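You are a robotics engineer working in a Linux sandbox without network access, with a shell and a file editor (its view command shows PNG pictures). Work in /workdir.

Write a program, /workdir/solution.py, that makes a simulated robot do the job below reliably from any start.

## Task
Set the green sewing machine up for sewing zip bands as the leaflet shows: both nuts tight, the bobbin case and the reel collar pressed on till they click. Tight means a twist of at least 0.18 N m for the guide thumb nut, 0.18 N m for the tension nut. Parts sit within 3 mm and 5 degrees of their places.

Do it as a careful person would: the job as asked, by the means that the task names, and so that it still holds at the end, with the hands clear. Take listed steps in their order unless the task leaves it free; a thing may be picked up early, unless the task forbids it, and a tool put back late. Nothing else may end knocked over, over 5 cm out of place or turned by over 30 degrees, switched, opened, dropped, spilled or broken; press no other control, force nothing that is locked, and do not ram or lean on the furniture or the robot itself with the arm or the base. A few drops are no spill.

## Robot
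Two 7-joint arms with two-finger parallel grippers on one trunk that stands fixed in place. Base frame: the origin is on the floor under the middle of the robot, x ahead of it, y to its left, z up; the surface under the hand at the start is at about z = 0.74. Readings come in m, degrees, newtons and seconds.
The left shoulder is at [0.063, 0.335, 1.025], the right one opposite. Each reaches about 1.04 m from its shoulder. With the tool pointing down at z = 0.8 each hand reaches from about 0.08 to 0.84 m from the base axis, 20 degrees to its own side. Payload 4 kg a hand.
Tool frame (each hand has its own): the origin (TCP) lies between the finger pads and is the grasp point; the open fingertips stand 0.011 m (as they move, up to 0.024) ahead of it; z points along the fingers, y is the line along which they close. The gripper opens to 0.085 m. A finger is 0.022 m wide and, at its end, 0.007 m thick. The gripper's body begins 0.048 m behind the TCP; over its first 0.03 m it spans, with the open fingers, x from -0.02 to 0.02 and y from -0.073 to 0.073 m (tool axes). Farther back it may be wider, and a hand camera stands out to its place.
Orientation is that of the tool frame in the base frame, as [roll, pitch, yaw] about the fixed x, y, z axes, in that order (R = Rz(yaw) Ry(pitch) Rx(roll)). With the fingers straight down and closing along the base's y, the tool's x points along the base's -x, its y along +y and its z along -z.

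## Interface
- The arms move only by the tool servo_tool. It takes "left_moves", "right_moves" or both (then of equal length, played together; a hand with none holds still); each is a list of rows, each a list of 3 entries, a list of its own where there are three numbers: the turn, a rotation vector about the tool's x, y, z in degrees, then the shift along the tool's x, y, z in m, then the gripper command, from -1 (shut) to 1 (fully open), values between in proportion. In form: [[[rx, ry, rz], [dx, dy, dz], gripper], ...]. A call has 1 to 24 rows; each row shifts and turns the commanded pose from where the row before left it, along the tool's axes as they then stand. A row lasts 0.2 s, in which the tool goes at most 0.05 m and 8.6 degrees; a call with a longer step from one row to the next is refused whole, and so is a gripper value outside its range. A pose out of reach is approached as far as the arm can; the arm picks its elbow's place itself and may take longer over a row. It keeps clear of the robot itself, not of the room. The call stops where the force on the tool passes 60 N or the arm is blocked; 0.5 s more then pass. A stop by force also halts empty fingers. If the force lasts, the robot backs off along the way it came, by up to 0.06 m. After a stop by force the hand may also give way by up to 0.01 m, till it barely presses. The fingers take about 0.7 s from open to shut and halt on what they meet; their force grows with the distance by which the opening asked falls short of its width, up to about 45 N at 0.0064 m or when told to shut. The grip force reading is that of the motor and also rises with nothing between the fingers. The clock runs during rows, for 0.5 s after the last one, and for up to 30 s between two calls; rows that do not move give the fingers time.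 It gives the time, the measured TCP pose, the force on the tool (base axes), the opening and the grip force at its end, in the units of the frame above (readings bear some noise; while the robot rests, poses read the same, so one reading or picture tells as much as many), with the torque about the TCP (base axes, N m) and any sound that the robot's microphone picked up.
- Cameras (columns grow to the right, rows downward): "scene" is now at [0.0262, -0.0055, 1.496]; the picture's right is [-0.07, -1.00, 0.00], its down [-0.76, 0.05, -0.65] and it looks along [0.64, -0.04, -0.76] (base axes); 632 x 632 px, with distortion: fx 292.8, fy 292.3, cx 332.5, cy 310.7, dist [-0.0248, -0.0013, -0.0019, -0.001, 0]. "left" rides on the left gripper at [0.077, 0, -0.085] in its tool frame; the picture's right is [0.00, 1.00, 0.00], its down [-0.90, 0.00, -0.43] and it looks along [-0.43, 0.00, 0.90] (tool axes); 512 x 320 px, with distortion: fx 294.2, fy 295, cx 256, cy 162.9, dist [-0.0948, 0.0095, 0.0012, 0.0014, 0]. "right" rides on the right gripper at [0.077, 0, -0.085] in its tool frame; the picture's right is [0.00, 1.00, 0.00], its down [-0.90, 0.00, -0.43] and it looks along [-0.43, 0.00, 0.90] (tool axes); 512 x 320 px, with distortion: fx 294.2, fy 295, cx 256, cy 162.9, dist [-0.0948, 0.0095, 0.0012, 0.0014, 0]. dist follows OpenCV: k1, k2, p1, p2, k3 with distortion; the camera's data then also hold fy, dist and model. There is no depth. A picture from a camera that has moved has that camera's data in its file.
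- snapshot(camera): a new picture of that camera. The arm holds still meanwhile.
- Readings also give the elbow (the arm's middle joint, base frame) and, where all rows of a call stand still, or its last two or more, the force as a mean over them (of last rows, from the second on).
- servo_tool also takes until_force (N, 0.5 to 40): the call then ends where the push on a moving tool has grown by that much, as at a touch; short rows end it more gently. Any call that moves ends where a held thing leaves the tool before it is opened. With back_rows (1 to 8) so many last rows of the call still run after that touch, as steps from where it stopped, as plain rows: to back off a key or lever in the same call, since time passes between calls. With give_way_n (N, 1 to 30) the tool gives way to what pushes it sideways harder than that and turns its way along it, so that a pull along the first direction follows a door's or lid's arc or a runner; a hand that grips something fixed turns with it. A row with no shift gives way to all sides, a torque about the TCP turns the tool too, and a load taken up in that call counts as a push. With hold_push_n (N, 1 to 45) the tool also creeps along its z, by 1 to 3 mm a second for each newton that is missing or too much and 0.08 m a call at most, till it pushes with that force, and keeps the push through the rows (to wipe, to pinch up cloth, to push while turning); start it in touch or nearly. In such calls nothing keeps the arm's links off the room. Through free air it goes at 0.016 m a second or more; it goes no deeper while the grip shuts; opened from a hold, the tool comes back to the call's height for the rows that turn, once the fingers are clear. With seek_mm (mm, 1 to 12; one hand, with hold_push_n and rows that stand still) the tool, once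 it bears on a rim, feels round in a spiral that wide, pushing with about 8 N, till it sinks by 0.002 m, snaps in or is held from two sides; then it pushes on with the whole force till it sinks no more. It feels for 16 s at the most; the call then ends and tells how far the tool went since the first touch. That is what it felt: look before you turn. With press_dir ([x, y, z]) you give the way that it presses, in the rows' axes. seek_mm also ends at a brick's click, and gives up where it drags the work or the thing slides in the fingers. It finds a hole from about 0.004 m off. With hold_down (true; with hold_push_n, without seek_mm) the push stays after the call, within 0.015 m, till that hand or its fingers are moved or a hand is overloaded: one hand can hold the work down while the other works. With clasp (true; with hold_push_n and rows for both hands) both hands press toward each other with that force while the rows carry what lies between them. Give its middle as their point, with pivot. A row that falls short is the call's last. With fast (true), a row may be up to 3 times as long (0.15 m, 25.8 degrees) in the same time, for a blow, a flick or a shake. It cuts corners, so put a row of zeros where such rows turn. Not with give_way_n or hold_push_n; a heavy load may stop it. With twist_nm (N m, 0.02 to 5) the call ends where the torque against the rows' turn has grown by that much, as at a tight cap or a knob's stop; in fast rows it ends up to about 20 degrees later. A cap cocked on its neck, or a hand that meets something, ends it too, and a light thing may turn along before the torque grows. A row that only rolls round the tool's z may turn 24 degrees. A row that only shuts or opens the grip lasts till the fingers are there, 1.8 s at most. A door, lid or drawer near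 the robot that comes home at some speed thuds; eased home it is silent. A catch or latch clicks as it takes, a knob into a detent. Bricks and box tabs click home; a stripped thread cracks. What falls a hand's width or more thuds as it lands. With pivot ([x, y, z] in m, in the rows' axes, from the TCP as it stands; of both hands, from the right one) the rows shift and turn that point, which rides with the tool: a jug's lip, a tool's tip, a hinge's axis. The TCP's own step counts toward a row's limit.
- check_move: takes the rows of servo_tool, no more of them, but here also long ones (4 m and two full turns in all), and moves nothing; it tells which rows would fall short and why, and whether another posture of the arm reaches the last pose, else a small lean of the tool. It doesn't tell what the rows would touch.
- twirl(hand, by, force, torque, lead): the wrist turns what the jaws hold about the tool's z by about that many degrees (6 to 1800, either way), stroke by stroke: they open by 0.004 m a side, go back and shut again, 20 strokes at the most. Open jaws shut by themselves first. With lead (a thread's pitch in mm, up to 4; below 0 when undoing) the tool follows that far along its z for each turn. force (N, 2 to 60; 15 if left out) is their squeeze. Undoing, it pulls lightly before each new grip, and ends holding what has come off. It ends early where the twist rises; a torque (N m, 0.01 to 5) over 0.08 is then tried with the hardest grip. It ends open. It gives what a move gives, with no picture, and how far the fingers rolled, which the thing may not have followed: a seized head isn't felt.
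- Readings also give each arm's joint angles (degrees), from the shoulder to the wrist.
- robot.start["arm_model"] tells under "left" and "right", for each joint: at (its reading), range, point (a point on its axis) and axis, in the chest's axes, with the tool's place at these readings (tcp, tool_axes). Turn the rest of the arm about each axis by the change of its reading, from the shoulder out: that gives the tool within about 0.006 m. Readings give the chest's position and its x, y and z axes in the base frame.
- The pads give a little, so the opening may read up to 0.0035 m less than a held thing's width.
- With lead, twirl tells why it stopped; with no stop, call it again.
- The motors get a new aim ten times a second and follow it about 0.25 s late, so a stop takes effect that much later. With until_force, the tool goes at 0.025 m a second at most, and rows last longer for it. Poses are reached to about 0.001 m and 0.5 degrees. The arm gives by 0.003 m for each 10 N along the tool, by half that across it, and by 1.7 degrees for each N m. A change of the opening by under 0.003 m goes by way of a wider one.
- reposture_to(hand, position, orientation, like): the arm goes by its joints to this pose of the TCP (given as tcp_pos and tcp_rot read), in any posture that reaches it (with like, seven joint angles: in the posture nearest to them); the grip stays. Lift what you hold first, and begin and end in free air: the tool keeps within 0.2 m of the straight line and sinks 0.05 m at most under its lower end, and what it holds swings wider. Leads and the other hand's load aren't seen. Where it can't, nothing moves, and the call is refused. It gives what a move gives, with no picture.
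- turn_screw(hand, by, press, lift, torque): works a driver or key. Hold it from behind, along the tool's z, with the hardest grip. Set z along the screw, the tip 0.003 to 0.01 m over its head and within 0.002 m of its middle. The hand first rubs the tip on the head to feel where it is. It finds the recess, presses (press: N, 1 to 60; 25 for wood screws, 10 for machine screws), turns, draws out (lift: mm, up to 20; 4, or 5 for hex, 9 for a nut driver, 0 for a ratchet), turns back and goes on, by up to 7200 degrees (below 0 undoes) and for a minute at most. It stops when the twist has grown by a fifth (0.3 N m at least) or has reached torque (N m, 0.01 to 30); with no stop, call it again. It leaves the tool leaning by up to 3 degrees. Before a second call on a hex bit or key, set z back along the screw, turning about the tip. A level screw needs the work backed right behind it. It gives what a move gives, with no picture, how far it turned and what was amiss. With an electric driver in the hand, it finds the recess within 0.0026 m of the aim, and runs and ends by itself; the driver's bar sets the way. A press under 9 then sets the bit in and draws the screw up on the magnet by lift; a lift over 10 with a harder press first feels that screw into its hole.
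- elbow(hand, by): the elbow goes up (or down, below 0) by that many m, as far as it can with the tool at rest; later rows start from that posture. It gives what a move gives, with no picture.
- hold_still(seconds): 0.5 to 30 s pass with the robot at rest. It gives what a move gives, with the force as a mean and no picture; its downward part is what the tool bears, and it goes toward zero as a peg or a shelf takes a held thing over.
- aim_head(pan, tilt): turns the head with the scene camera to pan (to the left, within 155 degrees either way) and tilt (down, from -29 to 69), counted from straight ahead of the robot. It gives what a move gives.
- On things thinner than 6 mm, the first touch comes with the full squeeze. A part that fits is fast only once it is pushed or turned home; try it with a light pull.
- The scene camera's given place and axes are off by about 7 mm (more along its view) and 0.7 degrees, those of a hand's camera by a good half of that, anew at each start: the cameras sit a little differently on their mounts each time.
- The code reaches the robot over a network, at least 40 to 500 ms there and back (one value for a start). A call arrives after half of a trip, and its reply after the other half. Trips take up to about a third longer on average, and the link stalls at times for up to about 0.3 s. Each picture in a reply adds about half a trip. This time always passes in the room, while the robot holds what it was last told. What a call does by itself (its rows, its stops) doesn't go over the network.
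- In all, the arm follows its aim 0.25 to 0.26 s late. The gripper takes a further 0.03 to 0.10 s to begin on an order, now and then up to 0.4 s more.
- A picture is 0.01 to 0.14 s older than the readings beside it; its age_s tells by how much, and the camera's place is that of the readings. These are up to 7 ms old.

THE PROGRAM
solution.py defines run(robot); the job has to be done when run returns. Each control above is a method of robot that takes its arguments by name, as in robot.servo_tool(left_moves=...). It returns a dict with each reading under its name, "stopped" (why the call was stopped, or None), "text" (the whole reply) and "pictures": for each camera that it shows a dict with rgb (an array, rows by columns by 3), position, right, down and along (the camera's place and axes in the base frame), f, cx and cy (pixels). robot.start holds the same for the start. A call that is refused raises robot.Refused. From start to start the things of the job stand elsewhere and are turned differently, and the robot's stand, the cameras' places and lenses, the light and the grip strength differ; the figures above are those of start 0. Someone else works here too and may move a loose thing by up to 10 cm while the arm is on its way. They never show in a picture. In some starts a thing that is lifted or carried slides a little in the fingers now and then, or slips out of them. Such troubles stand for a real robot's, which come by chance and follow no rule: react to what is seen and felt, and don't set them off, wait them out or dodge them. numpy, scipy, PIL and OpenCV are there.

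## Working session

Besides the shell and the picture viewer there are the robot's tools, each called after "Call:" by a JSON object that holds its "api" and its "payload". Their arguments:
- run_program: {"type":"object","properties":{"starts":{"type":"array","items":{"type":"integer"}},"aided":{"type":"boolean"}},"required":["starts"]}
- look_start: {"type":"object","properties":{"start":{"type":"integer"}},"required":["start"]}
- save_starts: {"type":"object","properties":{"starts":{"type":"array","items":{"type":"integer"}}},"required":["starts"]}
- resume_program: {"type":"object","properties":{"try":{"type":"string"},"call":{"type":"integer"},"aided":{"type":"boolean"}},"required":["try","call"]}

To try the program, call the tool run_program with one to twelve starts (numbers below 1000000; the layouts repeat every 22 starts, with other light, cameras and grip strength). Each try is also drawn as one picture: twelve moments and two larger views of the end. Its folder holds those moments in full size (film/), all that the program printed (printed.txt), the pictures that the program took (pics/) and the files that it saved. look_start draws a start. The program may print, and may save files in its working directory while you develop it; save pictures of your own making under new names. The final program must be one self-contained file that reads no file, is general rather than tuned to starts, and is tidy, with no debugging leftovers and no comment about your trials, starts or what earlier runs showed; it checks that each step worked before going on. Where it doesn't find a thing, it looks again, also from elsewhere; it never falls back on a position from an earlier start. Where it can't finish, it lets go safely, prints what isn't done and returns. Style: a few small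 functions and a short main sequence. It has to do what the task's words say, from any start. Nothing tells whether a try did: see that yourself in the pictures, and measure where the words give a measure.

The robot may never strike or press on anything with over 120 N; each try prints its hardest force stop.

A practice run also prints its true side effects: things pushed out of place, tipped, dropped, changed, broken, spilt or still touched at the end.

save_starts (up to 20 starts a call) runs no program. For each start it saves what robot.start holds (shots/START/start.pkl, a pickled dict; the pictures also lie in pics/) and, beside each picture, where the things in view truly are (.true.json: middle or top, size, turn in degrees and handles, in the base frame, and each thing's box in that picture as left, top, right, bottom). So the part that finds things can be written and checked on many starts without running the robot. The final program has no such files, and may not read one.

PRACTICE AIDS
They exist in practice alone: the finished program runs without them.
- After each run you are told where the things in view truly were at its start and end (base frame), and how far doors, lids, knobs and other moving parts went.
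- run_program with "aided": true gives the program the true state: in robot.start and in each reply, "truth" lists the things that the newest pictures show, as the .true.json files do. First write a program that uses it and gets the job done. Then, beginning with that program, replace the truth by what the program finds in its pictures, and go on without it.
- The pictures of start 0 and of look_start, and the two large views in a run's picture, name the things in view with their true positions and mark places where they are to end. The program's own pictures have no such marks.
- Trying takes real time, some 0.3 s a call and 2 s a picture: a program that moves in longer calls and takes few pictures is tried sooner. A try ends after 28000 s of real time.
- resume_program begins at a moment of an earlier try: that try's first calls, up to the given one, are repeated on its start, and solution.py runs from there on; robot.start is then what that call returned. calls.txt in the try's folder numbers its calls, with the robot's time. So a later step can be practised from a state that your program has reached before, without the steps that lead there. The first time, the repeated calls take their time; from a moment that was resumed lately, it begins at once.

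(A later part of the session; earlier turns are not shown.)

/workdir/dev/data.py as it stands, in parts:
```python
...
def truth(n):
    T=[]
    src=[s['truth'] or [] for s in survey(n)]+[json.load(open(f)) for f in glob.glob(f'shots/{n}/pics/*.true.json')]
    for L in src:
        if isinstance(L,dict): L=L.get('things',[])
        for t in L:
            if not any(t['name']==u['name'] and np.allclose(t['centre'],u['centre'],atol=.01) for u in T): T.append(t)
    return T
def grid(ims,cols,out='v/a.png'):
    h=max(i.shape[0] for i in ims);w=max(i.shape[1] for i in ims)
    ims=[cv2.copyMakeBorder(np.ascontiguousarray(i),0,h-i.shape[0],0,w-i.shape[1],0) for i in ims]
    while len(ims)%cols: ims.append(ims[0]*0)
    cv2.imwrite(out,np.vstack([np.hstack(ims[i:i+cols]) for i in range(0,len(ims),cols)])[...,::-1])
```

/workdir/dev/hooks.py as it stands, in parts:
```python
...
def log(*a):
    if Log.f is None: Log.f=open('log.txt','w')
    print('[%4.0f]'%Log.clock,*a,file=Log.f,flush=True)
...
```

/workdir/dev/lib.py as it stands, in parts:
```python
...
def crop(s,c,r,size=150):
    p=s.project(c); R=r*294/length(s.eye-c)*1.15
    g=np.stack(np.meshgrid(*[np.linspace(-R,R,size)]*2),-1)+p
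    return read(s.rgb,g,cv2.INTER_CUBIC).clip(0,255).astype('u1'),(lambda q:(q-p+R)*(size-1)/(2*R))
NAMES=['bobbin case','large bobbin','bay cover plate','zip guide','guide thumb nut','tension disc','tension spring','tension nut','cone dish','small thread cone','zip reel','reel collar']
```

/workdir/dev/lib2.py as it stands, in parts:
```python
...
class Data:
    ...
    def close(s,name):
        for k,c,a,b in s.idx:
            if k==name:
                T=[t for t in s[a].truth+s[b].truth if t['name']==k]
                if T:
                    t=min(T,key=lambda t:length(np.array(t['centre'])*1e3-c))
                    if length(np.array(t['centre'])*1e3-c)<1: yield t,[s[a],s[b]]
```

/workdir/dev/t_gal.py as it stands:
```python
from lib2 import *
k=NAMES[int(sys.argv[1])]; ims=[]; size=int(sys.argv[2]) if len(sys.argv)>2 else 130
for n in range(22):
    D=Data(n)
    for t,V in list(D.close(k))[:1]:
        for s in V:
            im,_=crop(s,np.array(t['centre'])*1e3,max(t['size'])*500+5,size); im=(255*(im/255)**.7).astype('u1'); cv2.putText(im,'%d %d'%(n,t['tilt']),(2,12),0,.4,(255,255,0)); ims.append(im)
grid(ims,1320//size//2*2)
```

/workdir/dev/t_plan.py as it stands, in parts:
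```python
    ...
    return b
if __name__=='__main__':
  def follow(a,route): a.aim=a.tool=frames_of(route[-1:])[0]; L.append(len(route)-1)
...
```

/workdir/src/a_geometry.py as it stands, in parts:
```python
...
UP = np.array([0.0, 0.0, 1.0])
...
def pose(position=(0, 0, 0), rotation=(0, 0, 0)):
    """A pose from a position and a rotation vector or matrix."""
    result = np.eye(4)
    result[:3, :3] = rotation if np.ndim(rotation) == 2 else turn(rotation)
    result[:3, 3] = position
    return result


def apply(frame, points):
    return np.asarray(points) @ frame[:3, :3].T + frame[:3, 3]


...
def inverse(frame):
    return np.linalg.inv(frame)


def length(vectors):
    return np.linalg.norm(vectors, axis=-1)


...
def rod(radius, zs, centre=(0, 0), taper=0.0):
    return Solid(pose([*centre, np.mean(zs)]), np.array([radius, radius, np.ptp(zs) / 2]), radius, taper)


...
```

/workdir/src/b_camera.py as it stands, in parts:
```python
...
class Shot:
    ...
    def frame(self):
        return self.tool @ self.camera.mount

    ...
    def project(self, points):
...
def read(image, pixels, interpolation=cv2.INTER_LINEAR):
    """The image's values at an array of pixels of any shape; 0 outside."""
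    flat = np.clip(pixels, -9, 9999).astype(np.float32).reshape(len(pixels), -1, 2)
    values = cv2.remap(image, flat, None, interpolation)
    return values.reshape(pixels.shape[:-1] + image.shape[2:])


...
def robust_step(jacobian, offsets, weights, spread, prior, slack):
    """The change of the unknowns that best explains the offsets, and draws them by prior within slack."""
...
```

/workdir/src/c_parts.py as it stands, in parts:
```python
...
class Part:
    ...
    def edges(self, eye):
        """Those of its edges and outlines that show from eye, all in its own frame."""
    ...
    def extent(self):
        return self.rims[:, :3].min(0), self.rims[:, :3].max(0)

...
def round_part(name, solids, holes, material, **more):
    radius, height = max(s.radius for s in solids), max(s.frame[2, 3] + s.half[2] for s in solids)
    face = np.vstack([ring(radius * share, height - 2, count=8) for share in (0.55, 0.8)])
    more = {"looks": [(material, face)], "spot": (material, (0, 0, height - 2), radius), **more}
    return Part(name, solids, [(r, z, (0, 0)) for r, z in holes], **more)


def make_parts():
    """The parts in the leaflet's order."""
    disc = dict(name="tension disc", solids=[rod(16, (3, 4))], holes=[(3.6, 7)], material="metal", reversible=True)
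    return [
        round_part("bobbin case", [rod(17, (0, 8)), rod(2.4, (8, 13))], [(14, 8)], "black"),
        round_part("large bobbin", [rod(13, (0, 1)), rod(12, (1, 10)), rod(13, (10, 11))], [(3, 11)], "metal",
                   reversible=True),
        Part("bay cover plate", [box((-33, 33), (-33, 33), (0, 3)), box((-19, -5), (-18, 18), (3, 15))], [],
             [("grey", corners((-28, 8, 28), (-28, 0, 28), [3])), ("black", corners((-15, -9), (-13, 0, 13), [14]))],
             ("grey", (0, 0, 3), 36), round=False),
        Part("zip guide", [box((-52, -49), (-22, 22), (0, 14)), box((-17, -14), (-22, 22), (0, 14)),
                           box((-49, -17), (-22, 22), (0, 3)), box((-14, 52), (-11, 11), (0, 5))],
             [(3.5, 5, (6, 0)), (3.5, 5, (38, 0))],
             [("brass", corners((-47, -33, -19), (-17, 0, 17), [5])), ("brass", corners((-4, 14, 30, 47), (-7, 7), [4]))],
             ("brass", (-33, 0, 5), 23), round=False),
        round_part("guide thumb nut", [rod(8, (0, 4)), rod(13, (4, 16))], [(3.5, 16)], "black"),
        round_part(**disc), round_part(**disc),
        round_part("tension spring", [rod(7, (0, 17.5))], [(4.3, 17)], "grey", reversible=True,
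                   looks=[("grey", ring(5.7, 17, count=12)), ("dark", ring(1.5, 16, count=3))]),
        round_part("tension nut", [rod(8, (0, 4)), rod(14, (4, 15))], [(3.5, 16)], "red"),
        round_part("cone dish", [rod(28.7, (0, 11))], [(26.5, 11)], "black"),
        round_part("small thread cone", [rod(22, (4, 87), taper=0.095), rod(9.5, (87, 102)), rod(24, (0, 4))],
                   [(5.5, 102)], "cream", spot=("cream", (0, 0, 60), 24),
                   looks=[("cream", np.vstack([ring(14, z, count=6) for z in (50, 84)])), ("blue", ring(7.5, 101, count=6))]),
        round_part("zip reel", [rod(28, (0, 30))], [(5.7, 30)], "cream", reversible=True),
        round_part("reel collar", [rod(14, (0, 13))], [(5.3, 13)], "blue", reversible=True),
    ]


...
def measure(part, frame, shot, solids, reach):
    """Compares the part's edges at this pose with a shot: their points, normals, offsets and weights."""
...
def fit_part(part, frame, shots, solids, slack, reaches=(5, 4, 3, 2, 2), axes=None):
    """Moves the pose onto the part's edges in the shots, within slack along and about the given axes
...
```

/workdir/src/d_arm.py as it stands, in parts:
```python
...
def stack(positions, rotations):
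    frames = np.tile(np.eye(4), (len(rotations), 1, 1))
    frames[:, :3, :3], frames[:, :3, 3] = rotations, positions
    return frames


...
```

View /workdir/v/a.png

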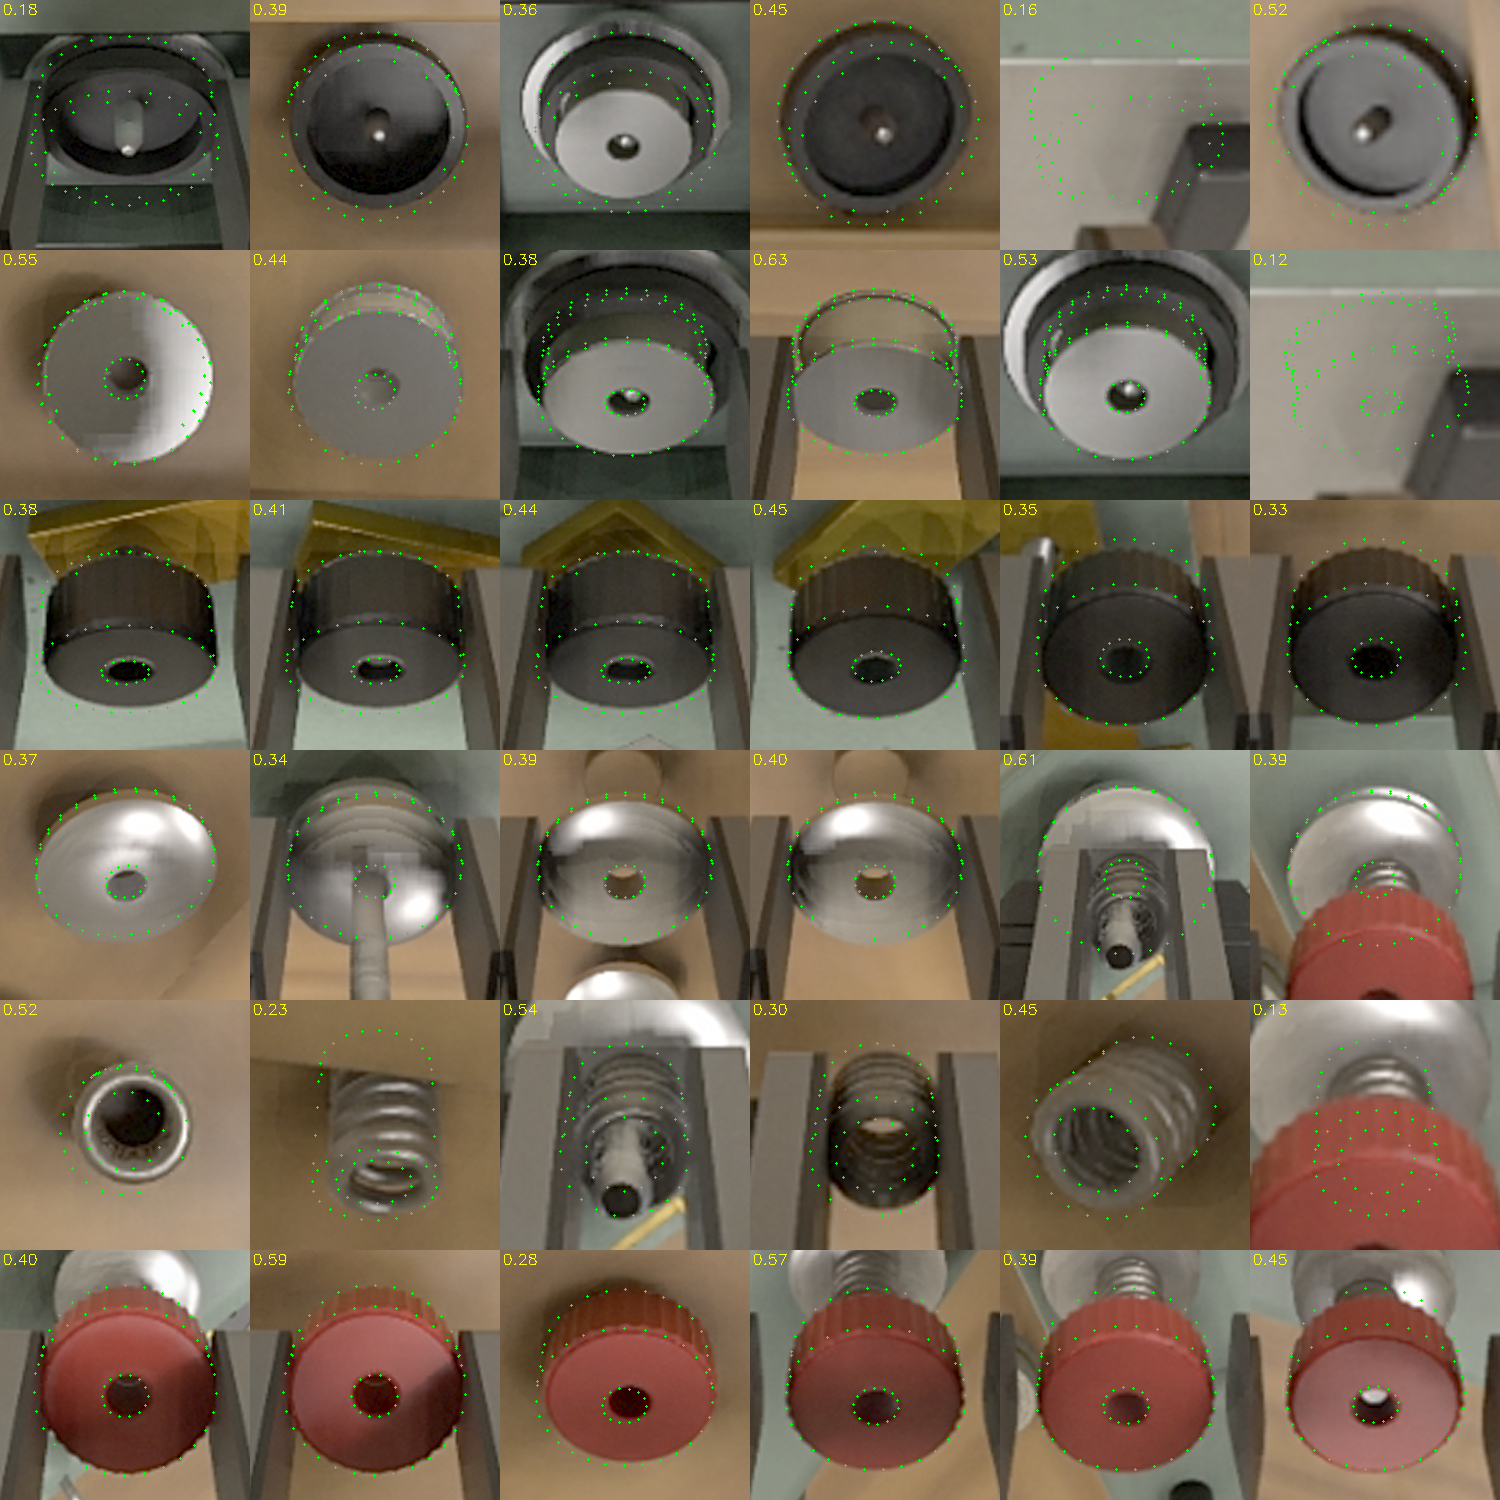

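```bash
cd /workdir && cat > dev/t0.py <<'E'
from lib2 import *
D=Data(0); print(D[20].truth[0])
for n in range(22):
    for l in open(Data(n).d+'/log.txt'):
        if 'moved' in l: print(n,l[7:28],l[l.index('misfit'):][20:25],end=' | ')
E
python dev/t0.py; python dev/t_gal.py 0
```

```text
{'name': 'large bobbin', 'centre': [0.466, 0.312, 0.761], 'size': [0.026, 0.026, 0.011], 'yaw': -93.0, 'tilt': 0, 'foot_top_z': [0.756, 0.767]}
0 [587.  -79.9 740. ] { 0.158 | 1 [636.8 -30.1 740. ] { 0.206 | 2 [636.9  20.1 740. ] { 0.178 | 3 [586.8 -79.8 740. ] { 0.171 | 4 [637.  -29.7 740. ] { 0.175 | 5 [586.9  20.  740. ] { 0.166 | 6 [587.  -29.9 740. ] { 0.154 | 7 [586.8 -80.1 740. ] { 0.174 | 8 [586.8 -80.1 740. ] { 0.161 | 9 [586.9  20.  740. ] { 0.192 | 10 [586.8 -80.2 740. ] { 0.166 | 11 [637.   20.3 740. ] { 0.173 | 12 [587.   20.1 740. ] { 0.187 | 13 [586.8 -80.  740. ] { 0.164 | 14 [586.9  69.9 740. ] { 0.219 | 15 [587.   20.1 740. ] { 0.158 | 16 [587.1 -80.  740. ] { 0.175 | 17 [586.8 -30.  740. ] { 0.185 | 18 [ 587.  -129.7  740.  0.166 | 19 [586.9  20.4 740. ] { 0.177 | 20 [586.9  19.9 740. ] { 0.165 | 21 [586.7  19.9 740. ] { 0.194 | 
```

View /workdir/v/a.png

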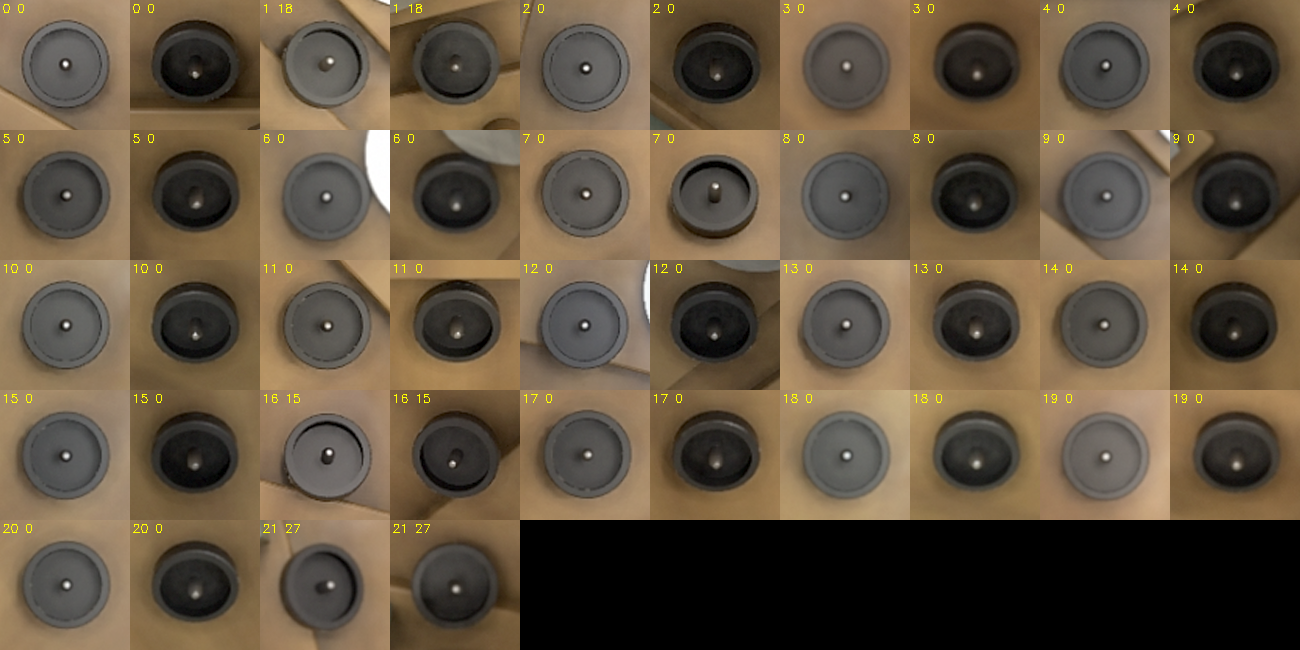

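```bash
cd /workdir && cat > dev/t_avg.py <<'E'
from lib2 import *
P={p.name:p for p in make_parts()}
def avg(k,size=330):
    part=P[k]; H=part.extent[1][2]; R=max(part.extent[1][0]*1.2,H*.62); acc={0:[],1:[]}; eyes={0:[],1:[]}; err=[]
    for n in range(22):
        for t,V in Data(n).close(k):
            if t['tilt']>1: continue
            f0=pose([t['centre'][0]*1e3,t['centre'][1]*1e3,t['foot_top_z'][0]*1e3])
            for j,s in enumerate(V):
                f,sup=fit_part(part,f0,V[:1],[],[1,1,.01,.01,.01,.01],(3,2,2))
                if j: err.append(np.r_[f[:2,3]-f0[:2,3],sup])
                c=f[:3,3]+UP*H/2; e=s.eye-c; sl=np.degrees(np.arccos(e[2]/length(e)))
                if abs(sl-(34.5 if j else 0))>4 or length(e)>(250 if part.extent[1][0]>25 else 190): continue
                h=np.r_[e[:2],0]/length(e[:2]); x=np.cross(UP,h); y=np.cross(e/length(e),x)
                g=np.stack(np.meshgrid(*[np.linspace(-R,R,size)]*2),-1); im=read(s.rgb,s.project(c+g[...,:1]*x-g[...,1:]*y),cv2.INTER_CUBIC)
                acc[j].append(im); eyes[j].append([0,-length(e[:2]),e[2]])
    out=[]
    for j in(0,1):
        A=np.array(acc[j]); G=np.mean([np.sqrt(length(np.gradient(a,axis=0))**2+length(np.gradient(a,axis=1))**2)**.5 for a in A],0)
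        e=np.mean(eyes[j],0); c=UP*H/2; x=np.array([1.,0,0]); d=e/length(e); y=np.cross(d,x)
        pts,_=part.edges(e+c); q=pts-c; sc=length(e)/(length(e)-q@d); uv=(np.c_[q@x,-(q@y)]*sc[:,None]+R)*(size-1)/2/R
        M=(255*(A.mean(0).clip(0,255)/255)**.6).astype('u1'); G=np.repeat((255*G/G.max())[...,None],3,2).astype('u1')
        for u in uv: cv2.circle(G,tuple(u.round().astype(int).tolist()),1,(255,0,0),-1)
        out+=[M,G]
    print(k,len(acc[0]),len(acc[1]),'px/mm %.1f'%(size/2/R),'err sd',np.std(err,0).round(2)[:2],'sup %.2f'%np.mean(err,0)[2])
    return out
if __name__=='__main__': grid(sum([avg(NAMES[int(k)]) for k in sys.argv[1:]],[]),4)
E
python dev/t_avg.py 0 1 4 5
```

```text
bobbin case 19 18 px/mm 8.1 err sd [0.3 0.5] sup 0.70
large bobbin 22 22 px/mm 10.6 err sd [0.4 0.5] sup 0.67
guide thumb nut 19 13 px/mm 10.6 err sd [0.3 0.5] sup 0.61
tension disc 44 44 px/mm 8.6 err sd [0.3 0.4] sup 0.77
```

View /workdir/v/a.png

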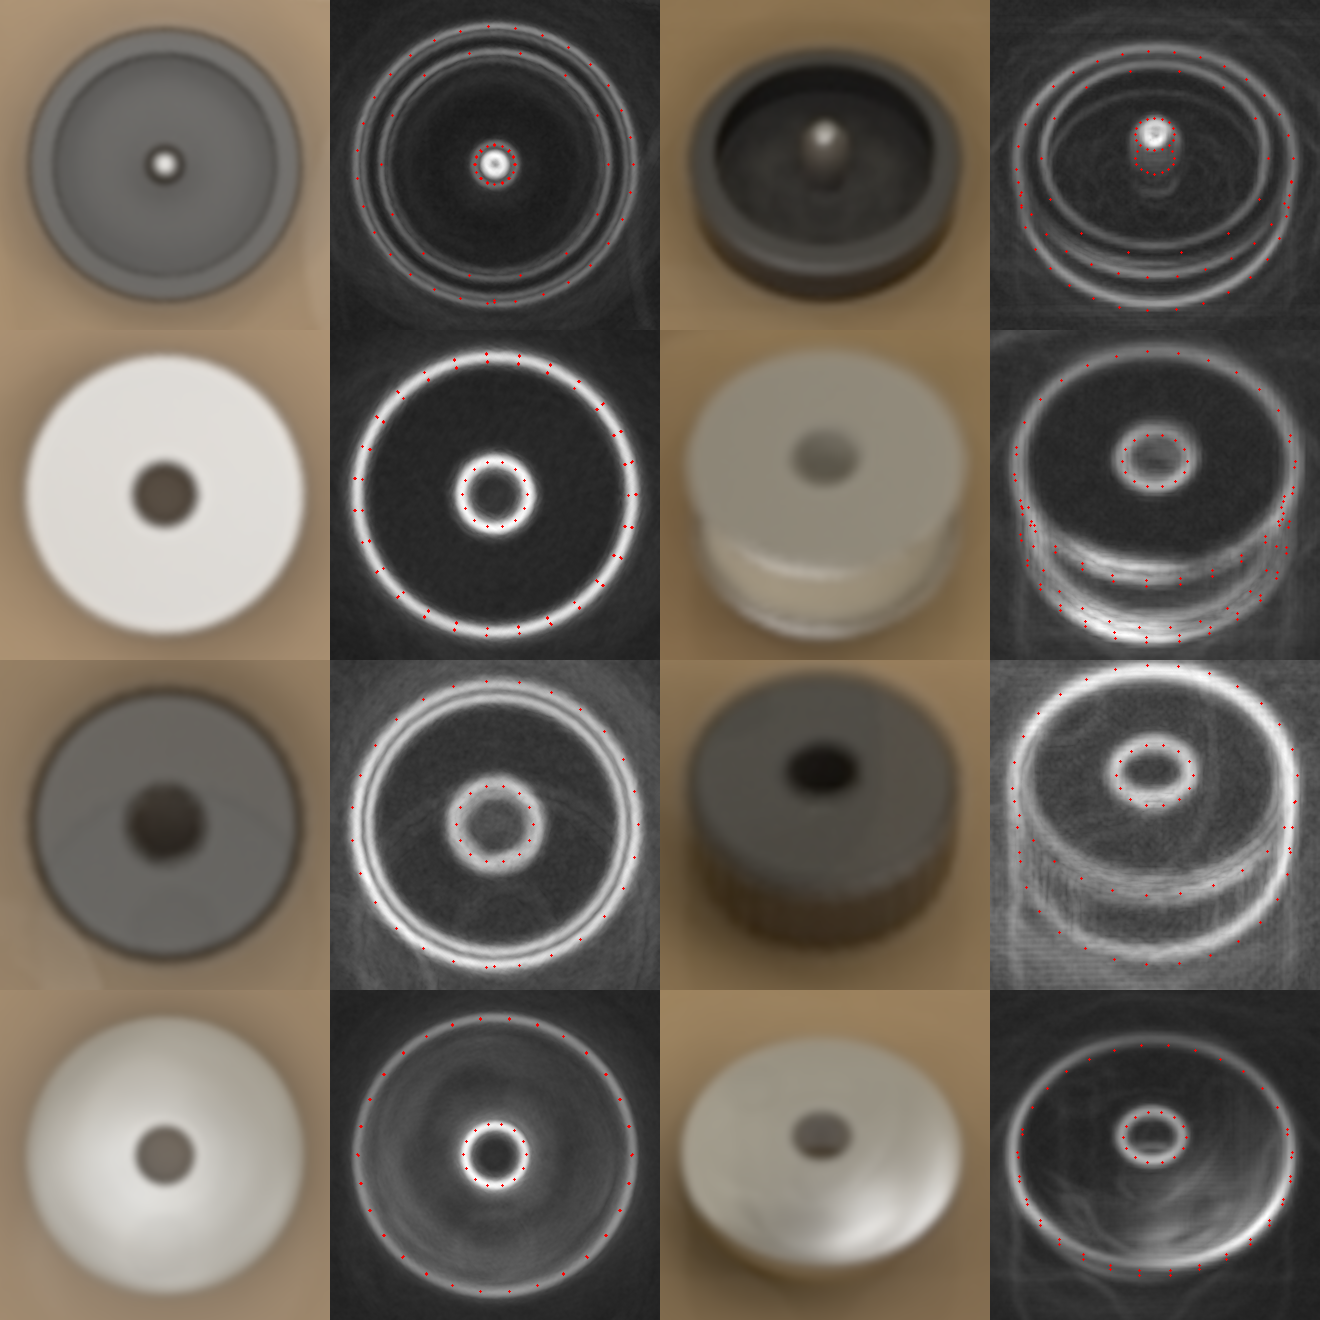

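```bash
cd /workdir && cat > dev/t_rims.py <<'E'
from lib2 import *
P={p.name:p for p in make_parts()}
DD=[Data(n) for n in range(22)]
for k in sys.argv[1:]:
    part=P[NAMES[int(k)]]; R={}
    for D in DD:
        for t,V in D.close(part.name):
            if t['tilt']>1: continue
            f,sup=fit_part(part,pose([t['centre'][0]*1e3,t['centre'][1]*1e3,t['foot_top_z'][0]*1e3]),V,[],[1,1,.01,.01,.01,.01],(3,2,2))
            for s in V:
                m=measure(part,f,s,[],2)
                if not m: continue
                L=apply(inverse(f),m[0]); r=length(L[:,:2]); b=s.project(m[0])
                J=np.c_[((s.project(m[0]+np.c_[L[:,:2]/r[:,None],0*r]*.1)-b)*m[1]).sum(1)*10,((s.project(m[0]+UP*.1)-b)*m[1]).sum(1)*10,m[2],m[3]]
                for key,j in zip(np.c_[r,L[:,2]].round(1).tolist(),J): R.setdefault(tuple(key),[]).append(j)
    print(part.name)
    for key,J in sorted(R.items()):
        J=np.array(J)
        if len(J)<150: continue
        st=robust_step(J[:,:2],J[:,2],J[:,3],.6,np.zeros(2),np.ones(2)*.5); e=J[:,2]-J[:,:2]@st
        print('   ',key,'->',(np.array(key)+st).round(1),'n',len(J),'w %.2f sup %.2f'%(J[:,3].mean(),np.mean(J[:,3]*np.exp(-(e/.9)**2))),'lever %.1f'%abs(J[:,1]).mean())
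E
python dev/t_rims.py 0 1 4 5 6 7 8 9 10 11; sed -i 's/size=330/size=220/; s/\[\]),4)/[]),8)/' dev/t_avg.py; python dev/t_avg.py 6 7 8 9 10 11
```

```text
bobbin case
    (2.4, 8.0) -> [2.2 8.4] n 496 w 0.86 sup 0.50 lever 0.2
    (2.4, 13.0) -> [ 1.8 12.8] n 608 w 0.93 sup 0.51 lever 0.3
    (14.0, 8.0) -> [13.8  8.9] n 532 w 0.96 sup 0.75 lever 0.4
    (17.0, 0.0) -> [16.8  1. ] n 292 w 0.99 sup 0.88 lever 0.5
    (17.0, 8.0) -> [17.   8.1] n 1178 w 0.97 sup 0.76 lever 0.4
large bobbin
    (3.0, 11.0) -> [ 3.  11.3] n 616 w 1.00 sup 0.81 lever 0.4
    (12.0, 1.0) -> [11.7  0.6] n 307 w 1.00 sup 0.51 lever 0.5
    (13.0, 0.0) -> [13.3  1.4] n 961 w 0.97 sup 0.77 lever 0.3
    (13.0, 1.0) -> [13.3  1.5] n 966 w 0.97 sup 0.77 lever 0.3
    (13.0, 10.0) -> [12.7 10.4] n 965 w 0.98 sup 0.79 lever 0.3
    (13.0, 11.0) -> [12.7 11.1] n 1188 w 0.98 sup 0.78 lever 0.4
guide thumb nut
    (3.5, 16.0) -> [ 3.5 16.1] n 588 w 0.96 sup 0.65 lever 0.3
    (13.0, 4.0) -> [12.7  4.8] n 292 w 0.84 sup 0.57 lever 0.5
    (13.0, 16.0) -> [12.7 15.3] n 1134 w 0.92 sup 0.68 lever 0.4
tension disc
    (3.6, 7.0) -> [3.4 7. ] n 1232 w 0.98 sup 0.73 lever 0.3
    (16.0, 3.0) -> [15.9  4.3] n 2108 w 0.93 sup 0.67 lever 0.3
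    (16.0, 4.0) -> [15.9  5. ] n 2640 w 0.94 sup 0.70 lever 0.4
tension spring
    (4.3, 17.0) -> [ 4.4 16.9] n 588 w 0.99 sup 0.65 lever 0.4
    (7.0, 0.0) -> [6.6 0.4] n 244 w 0.86 sup 0.67 lever 0.5
    (7.0, 17.5) -> [ 6.5 17.1] n 882 w 0.88 sup 0.60 lever 0.4
tension nut
    (3.5, 16.0) -> [ 3.3 16.1] n 532 w 0.98 sup 0.75 lever 0.4
    (14.0, 4.0) -> [13.7  5. ] n 268 w 0.83 sup 0.70 lever 0.5
    (14.0, 15.0) -> [13.8 15. ] n 1064 w 0.91 sup 0.71 lever 0.4
cone dish
    (26.5, 11.0) -> [26.8 11.8] n 616 w 0.87 sup 0.60 lever 0.3
    (28.7, -0.0) -> [28.6  0.4] n 435 w 0.77 sup 0.62 lever 0.4
    (28.7, 11.0) -> [28.7 10.7] n 1848 w 0.95 sup 0.72 lever 0.3
small thread cone
    (5.5, 102.0) -> [  6.  101.9] n 616 w 1.00 sup 0.79 lever 0.4
    (9.5, 87.0) -> [ 9.1 88.1] n 282 w 0.75 sup 0.41 lever 0.5
    (9.5, 102.0) -> [  9.2 101.9] n 1012 w 0.99 sup 0.76 lever 0.4
    (18.1, 87.0) -> [18.2 88. ] n 1460 w 0.99 sup 0.80 lever 0.3
    (24.0, 0.0) -> [24.3 -0.3] n 238 w 1.00 sup 0.72 lever 0.4
    (25.9, 4.0) -> [26.   4.3] n 1189 w 0.99 sup 0.69 lever 0.1
zip reel
    (5.7, 30.0) -> [ 5.8 30.1] n 616 w 1.00 sup 0.92 lever 0.3
    (28.0, 0.0) -> [27.7 -0.3] n 428 w 0.86 sup 0.64 lever 0.3
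    (28.0, 30.0) -> [28.  29.8] n 1848 w 1.00 sup 0.94 lever 0.3
reel collar
    (5.3, 13.0) -> [ 5.4 13.4] n 532 w 1.00 sup 0.83 lever 0.4
    (14.0, 0.0) -> [13.8  0.8] n 273 w 0.95 sup 0.86 lever 0.5
    (14.0, 13.0) -> [13.9 12.7] n 1064 w 0.99 sup 0.77 lever 0.4
tension spring 21 19 px/mm 10.1 err sd [0.2 0.1] sup 0.39
tension nut 19 19 px/mm 6.5 err sd [0.3 0.3] sup 0.63
cone dish 22 22 px/mm 3.2 err sd [0.3 0.2] sup 0.70
small thread cone 20 13 px/mm 1.7 err sd [0.4 0.3] sup 0.69
zip reel 22 13 px/mm 3.3 err sd [0.3 0.4] sup 0.96
reel collar 19 18 px/mm 6.5 err sd [0.5 0.5] sup 0.71
```

View /workdir/v/a.png

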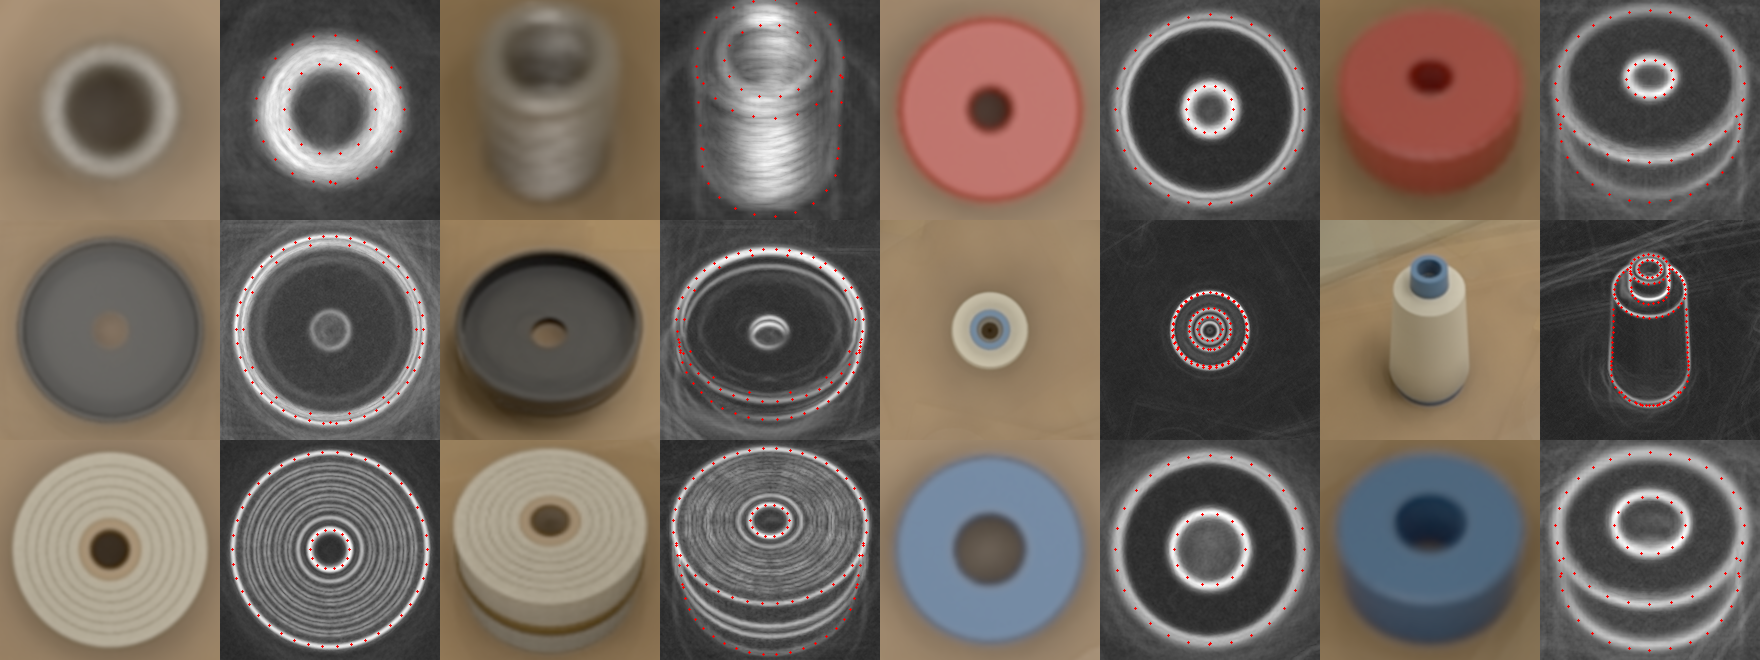

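```bash
cd /workdir && python - <<'E'
s=open('src/c_parts.py').read()
s=s.replace('''solids=[rod(16, (3, 4))], holes=[(3.6, 7)]''','''solids=[rod(8, (0, 4.2)), rod(15.9, (4.2, 4.8))], holes=[(3.4, 7)]''')
s=s.replace('''[rod(17, (0, 8)), rod(2.4, (8, 13))], [(14, 8)], "black")''','''[rod(17, (0.8, 8.3)), rod(2, (8.3, 13))], [(13.8, 8.9)], "black")''')
s=s.replace('''[rod(13, (0, 1)), rod(12, (1, 10)), rod(13, (10, 11))], [(3, 11)]''','''[rod(12.9, (0.5, 11))], [(3, 11.2)]''')
s=s.replace('''[rod(8, (0, 4)), rod(13, (4, 16))], [(3.5, 16)]''','''[rod(8, (0, 4.8)), rod(12.7, (4.8, 15.3))], [(3.5, 16)]''')
s=s.replace('''[rod(7, (0, 17.5))], [(4.3, 17)]''','''[rod(6.6, (0.3, 17.2))], [(4.4, 17)]''')
s=s.replace('''[rod(8, (0, 4)), rod(14, (4, 15))], [(3.5, 16)]''','''[rod(8, (0, 5)), rod(13.8, (5, 15))], [(3.3, 16)]''')
s=s.replace('''[rod(28.7, (0, 11))], [(26.5, 11)]''','''[rod(28.7, (0.3, 10.8))], [(26.8, 11.7)]''')
s=s.replace('''[rod(22, (4, 87), taper=0.095), rod(9.5, (87, 102)), rod(24, (0, 4))]''','''[rod(22.1, (4, 88), taper=0.093), rod(9.2, (88, 102)), rod(24.3, (0, 4))]''').replace('[(5.5, 102)]','[(6, 102)]')
s=s.replace('''[rod(14, (0, 13))], [(5.3, 13)]''','''[rod(13.9, (0.6, 12.7))], [(5.4, 13.3)]''')
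s=s.replace('''max(s.frame[2, 3] + s.half[2] for s in solids)''','''holes[0][1]''')
open('src/c_parts.py','w').write(s)
E
cat > dev/t0.py <<'E'
from lib2 import *
P={p.name:p for p in make_parts()}
for n in range(22):
    D=Data(n); last={}
    for i in range(42):
        try: s=D[i]
        except: break
        for t in s.truth:
            if t['name'] in NAMES and t['name']!='tension disc':
                if t['name'] in last and length(np.subtract(last[t['name']]['centre'],t['centre']))>.0015: print(n,i,t['name'],last[t['name']]['centre'],t['centre'],t['tilt'],[(a,b) for k,c,a,b in D.idx if k==t['name']])
                last[t['name']]=t
ims=[]
def overlay(s,part,f,r,size=260):
    c=apply(f,np.mean(part.extent,0)); im,to=crop(s,c,r,size); im=(255*(im/255)**.6).astype('u1')
    pts,_=part.edges(apply(inverse(f),s.eye))
    for q in to(s.project(apply(f,pts))): cv2.circle(im,tuple(q.round().astype(int).tolist()),1,(0,255,0),-1)
    return im
for k,ns in(('bay cover plate',(0,2,4)),('zip guide',(0,4,21))):
    for n in ns:
        for t,V in Data(n).close(k):
            f,sup=fit_part(P[k],pose([*np.multiply(t['centre'][:2],1e3),t['foot_top_z'][0]*1e3],[0,0,t['yaw']]),V,[],[1,1,.01,.01,.01,1],(3,2,2)); print(sup,t['size'])
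            ims+=[overlay(s,P[k],f,45 if k[0]=='b' else 52) for s in V]
grid(ims,6)
E
python dev/t0.py
```

```text
18 32 tension spring [0.546, 0.11, 0.763] [0.608, 0.112, 0.757] 90 [(32, 33)]
19 32 reel collar [0.356, 0.19, 0.746] [0.393, 0.104, 0.746] 0 [(32, 33)]
0.6151613071859687 [0.066, 0.066, 0.015]
0.6585994933123521 [0.066, 0.066, 0.015]
0.6951270811790448 [0.066, 0.066, 0.015]
0.6687229471612555 [0.104, 0.044, 0.014]
0.702775985065593 [0.104, 0.044, 0.014]
0.6651040770494587 [0.104, 0.044, 0.014]
```

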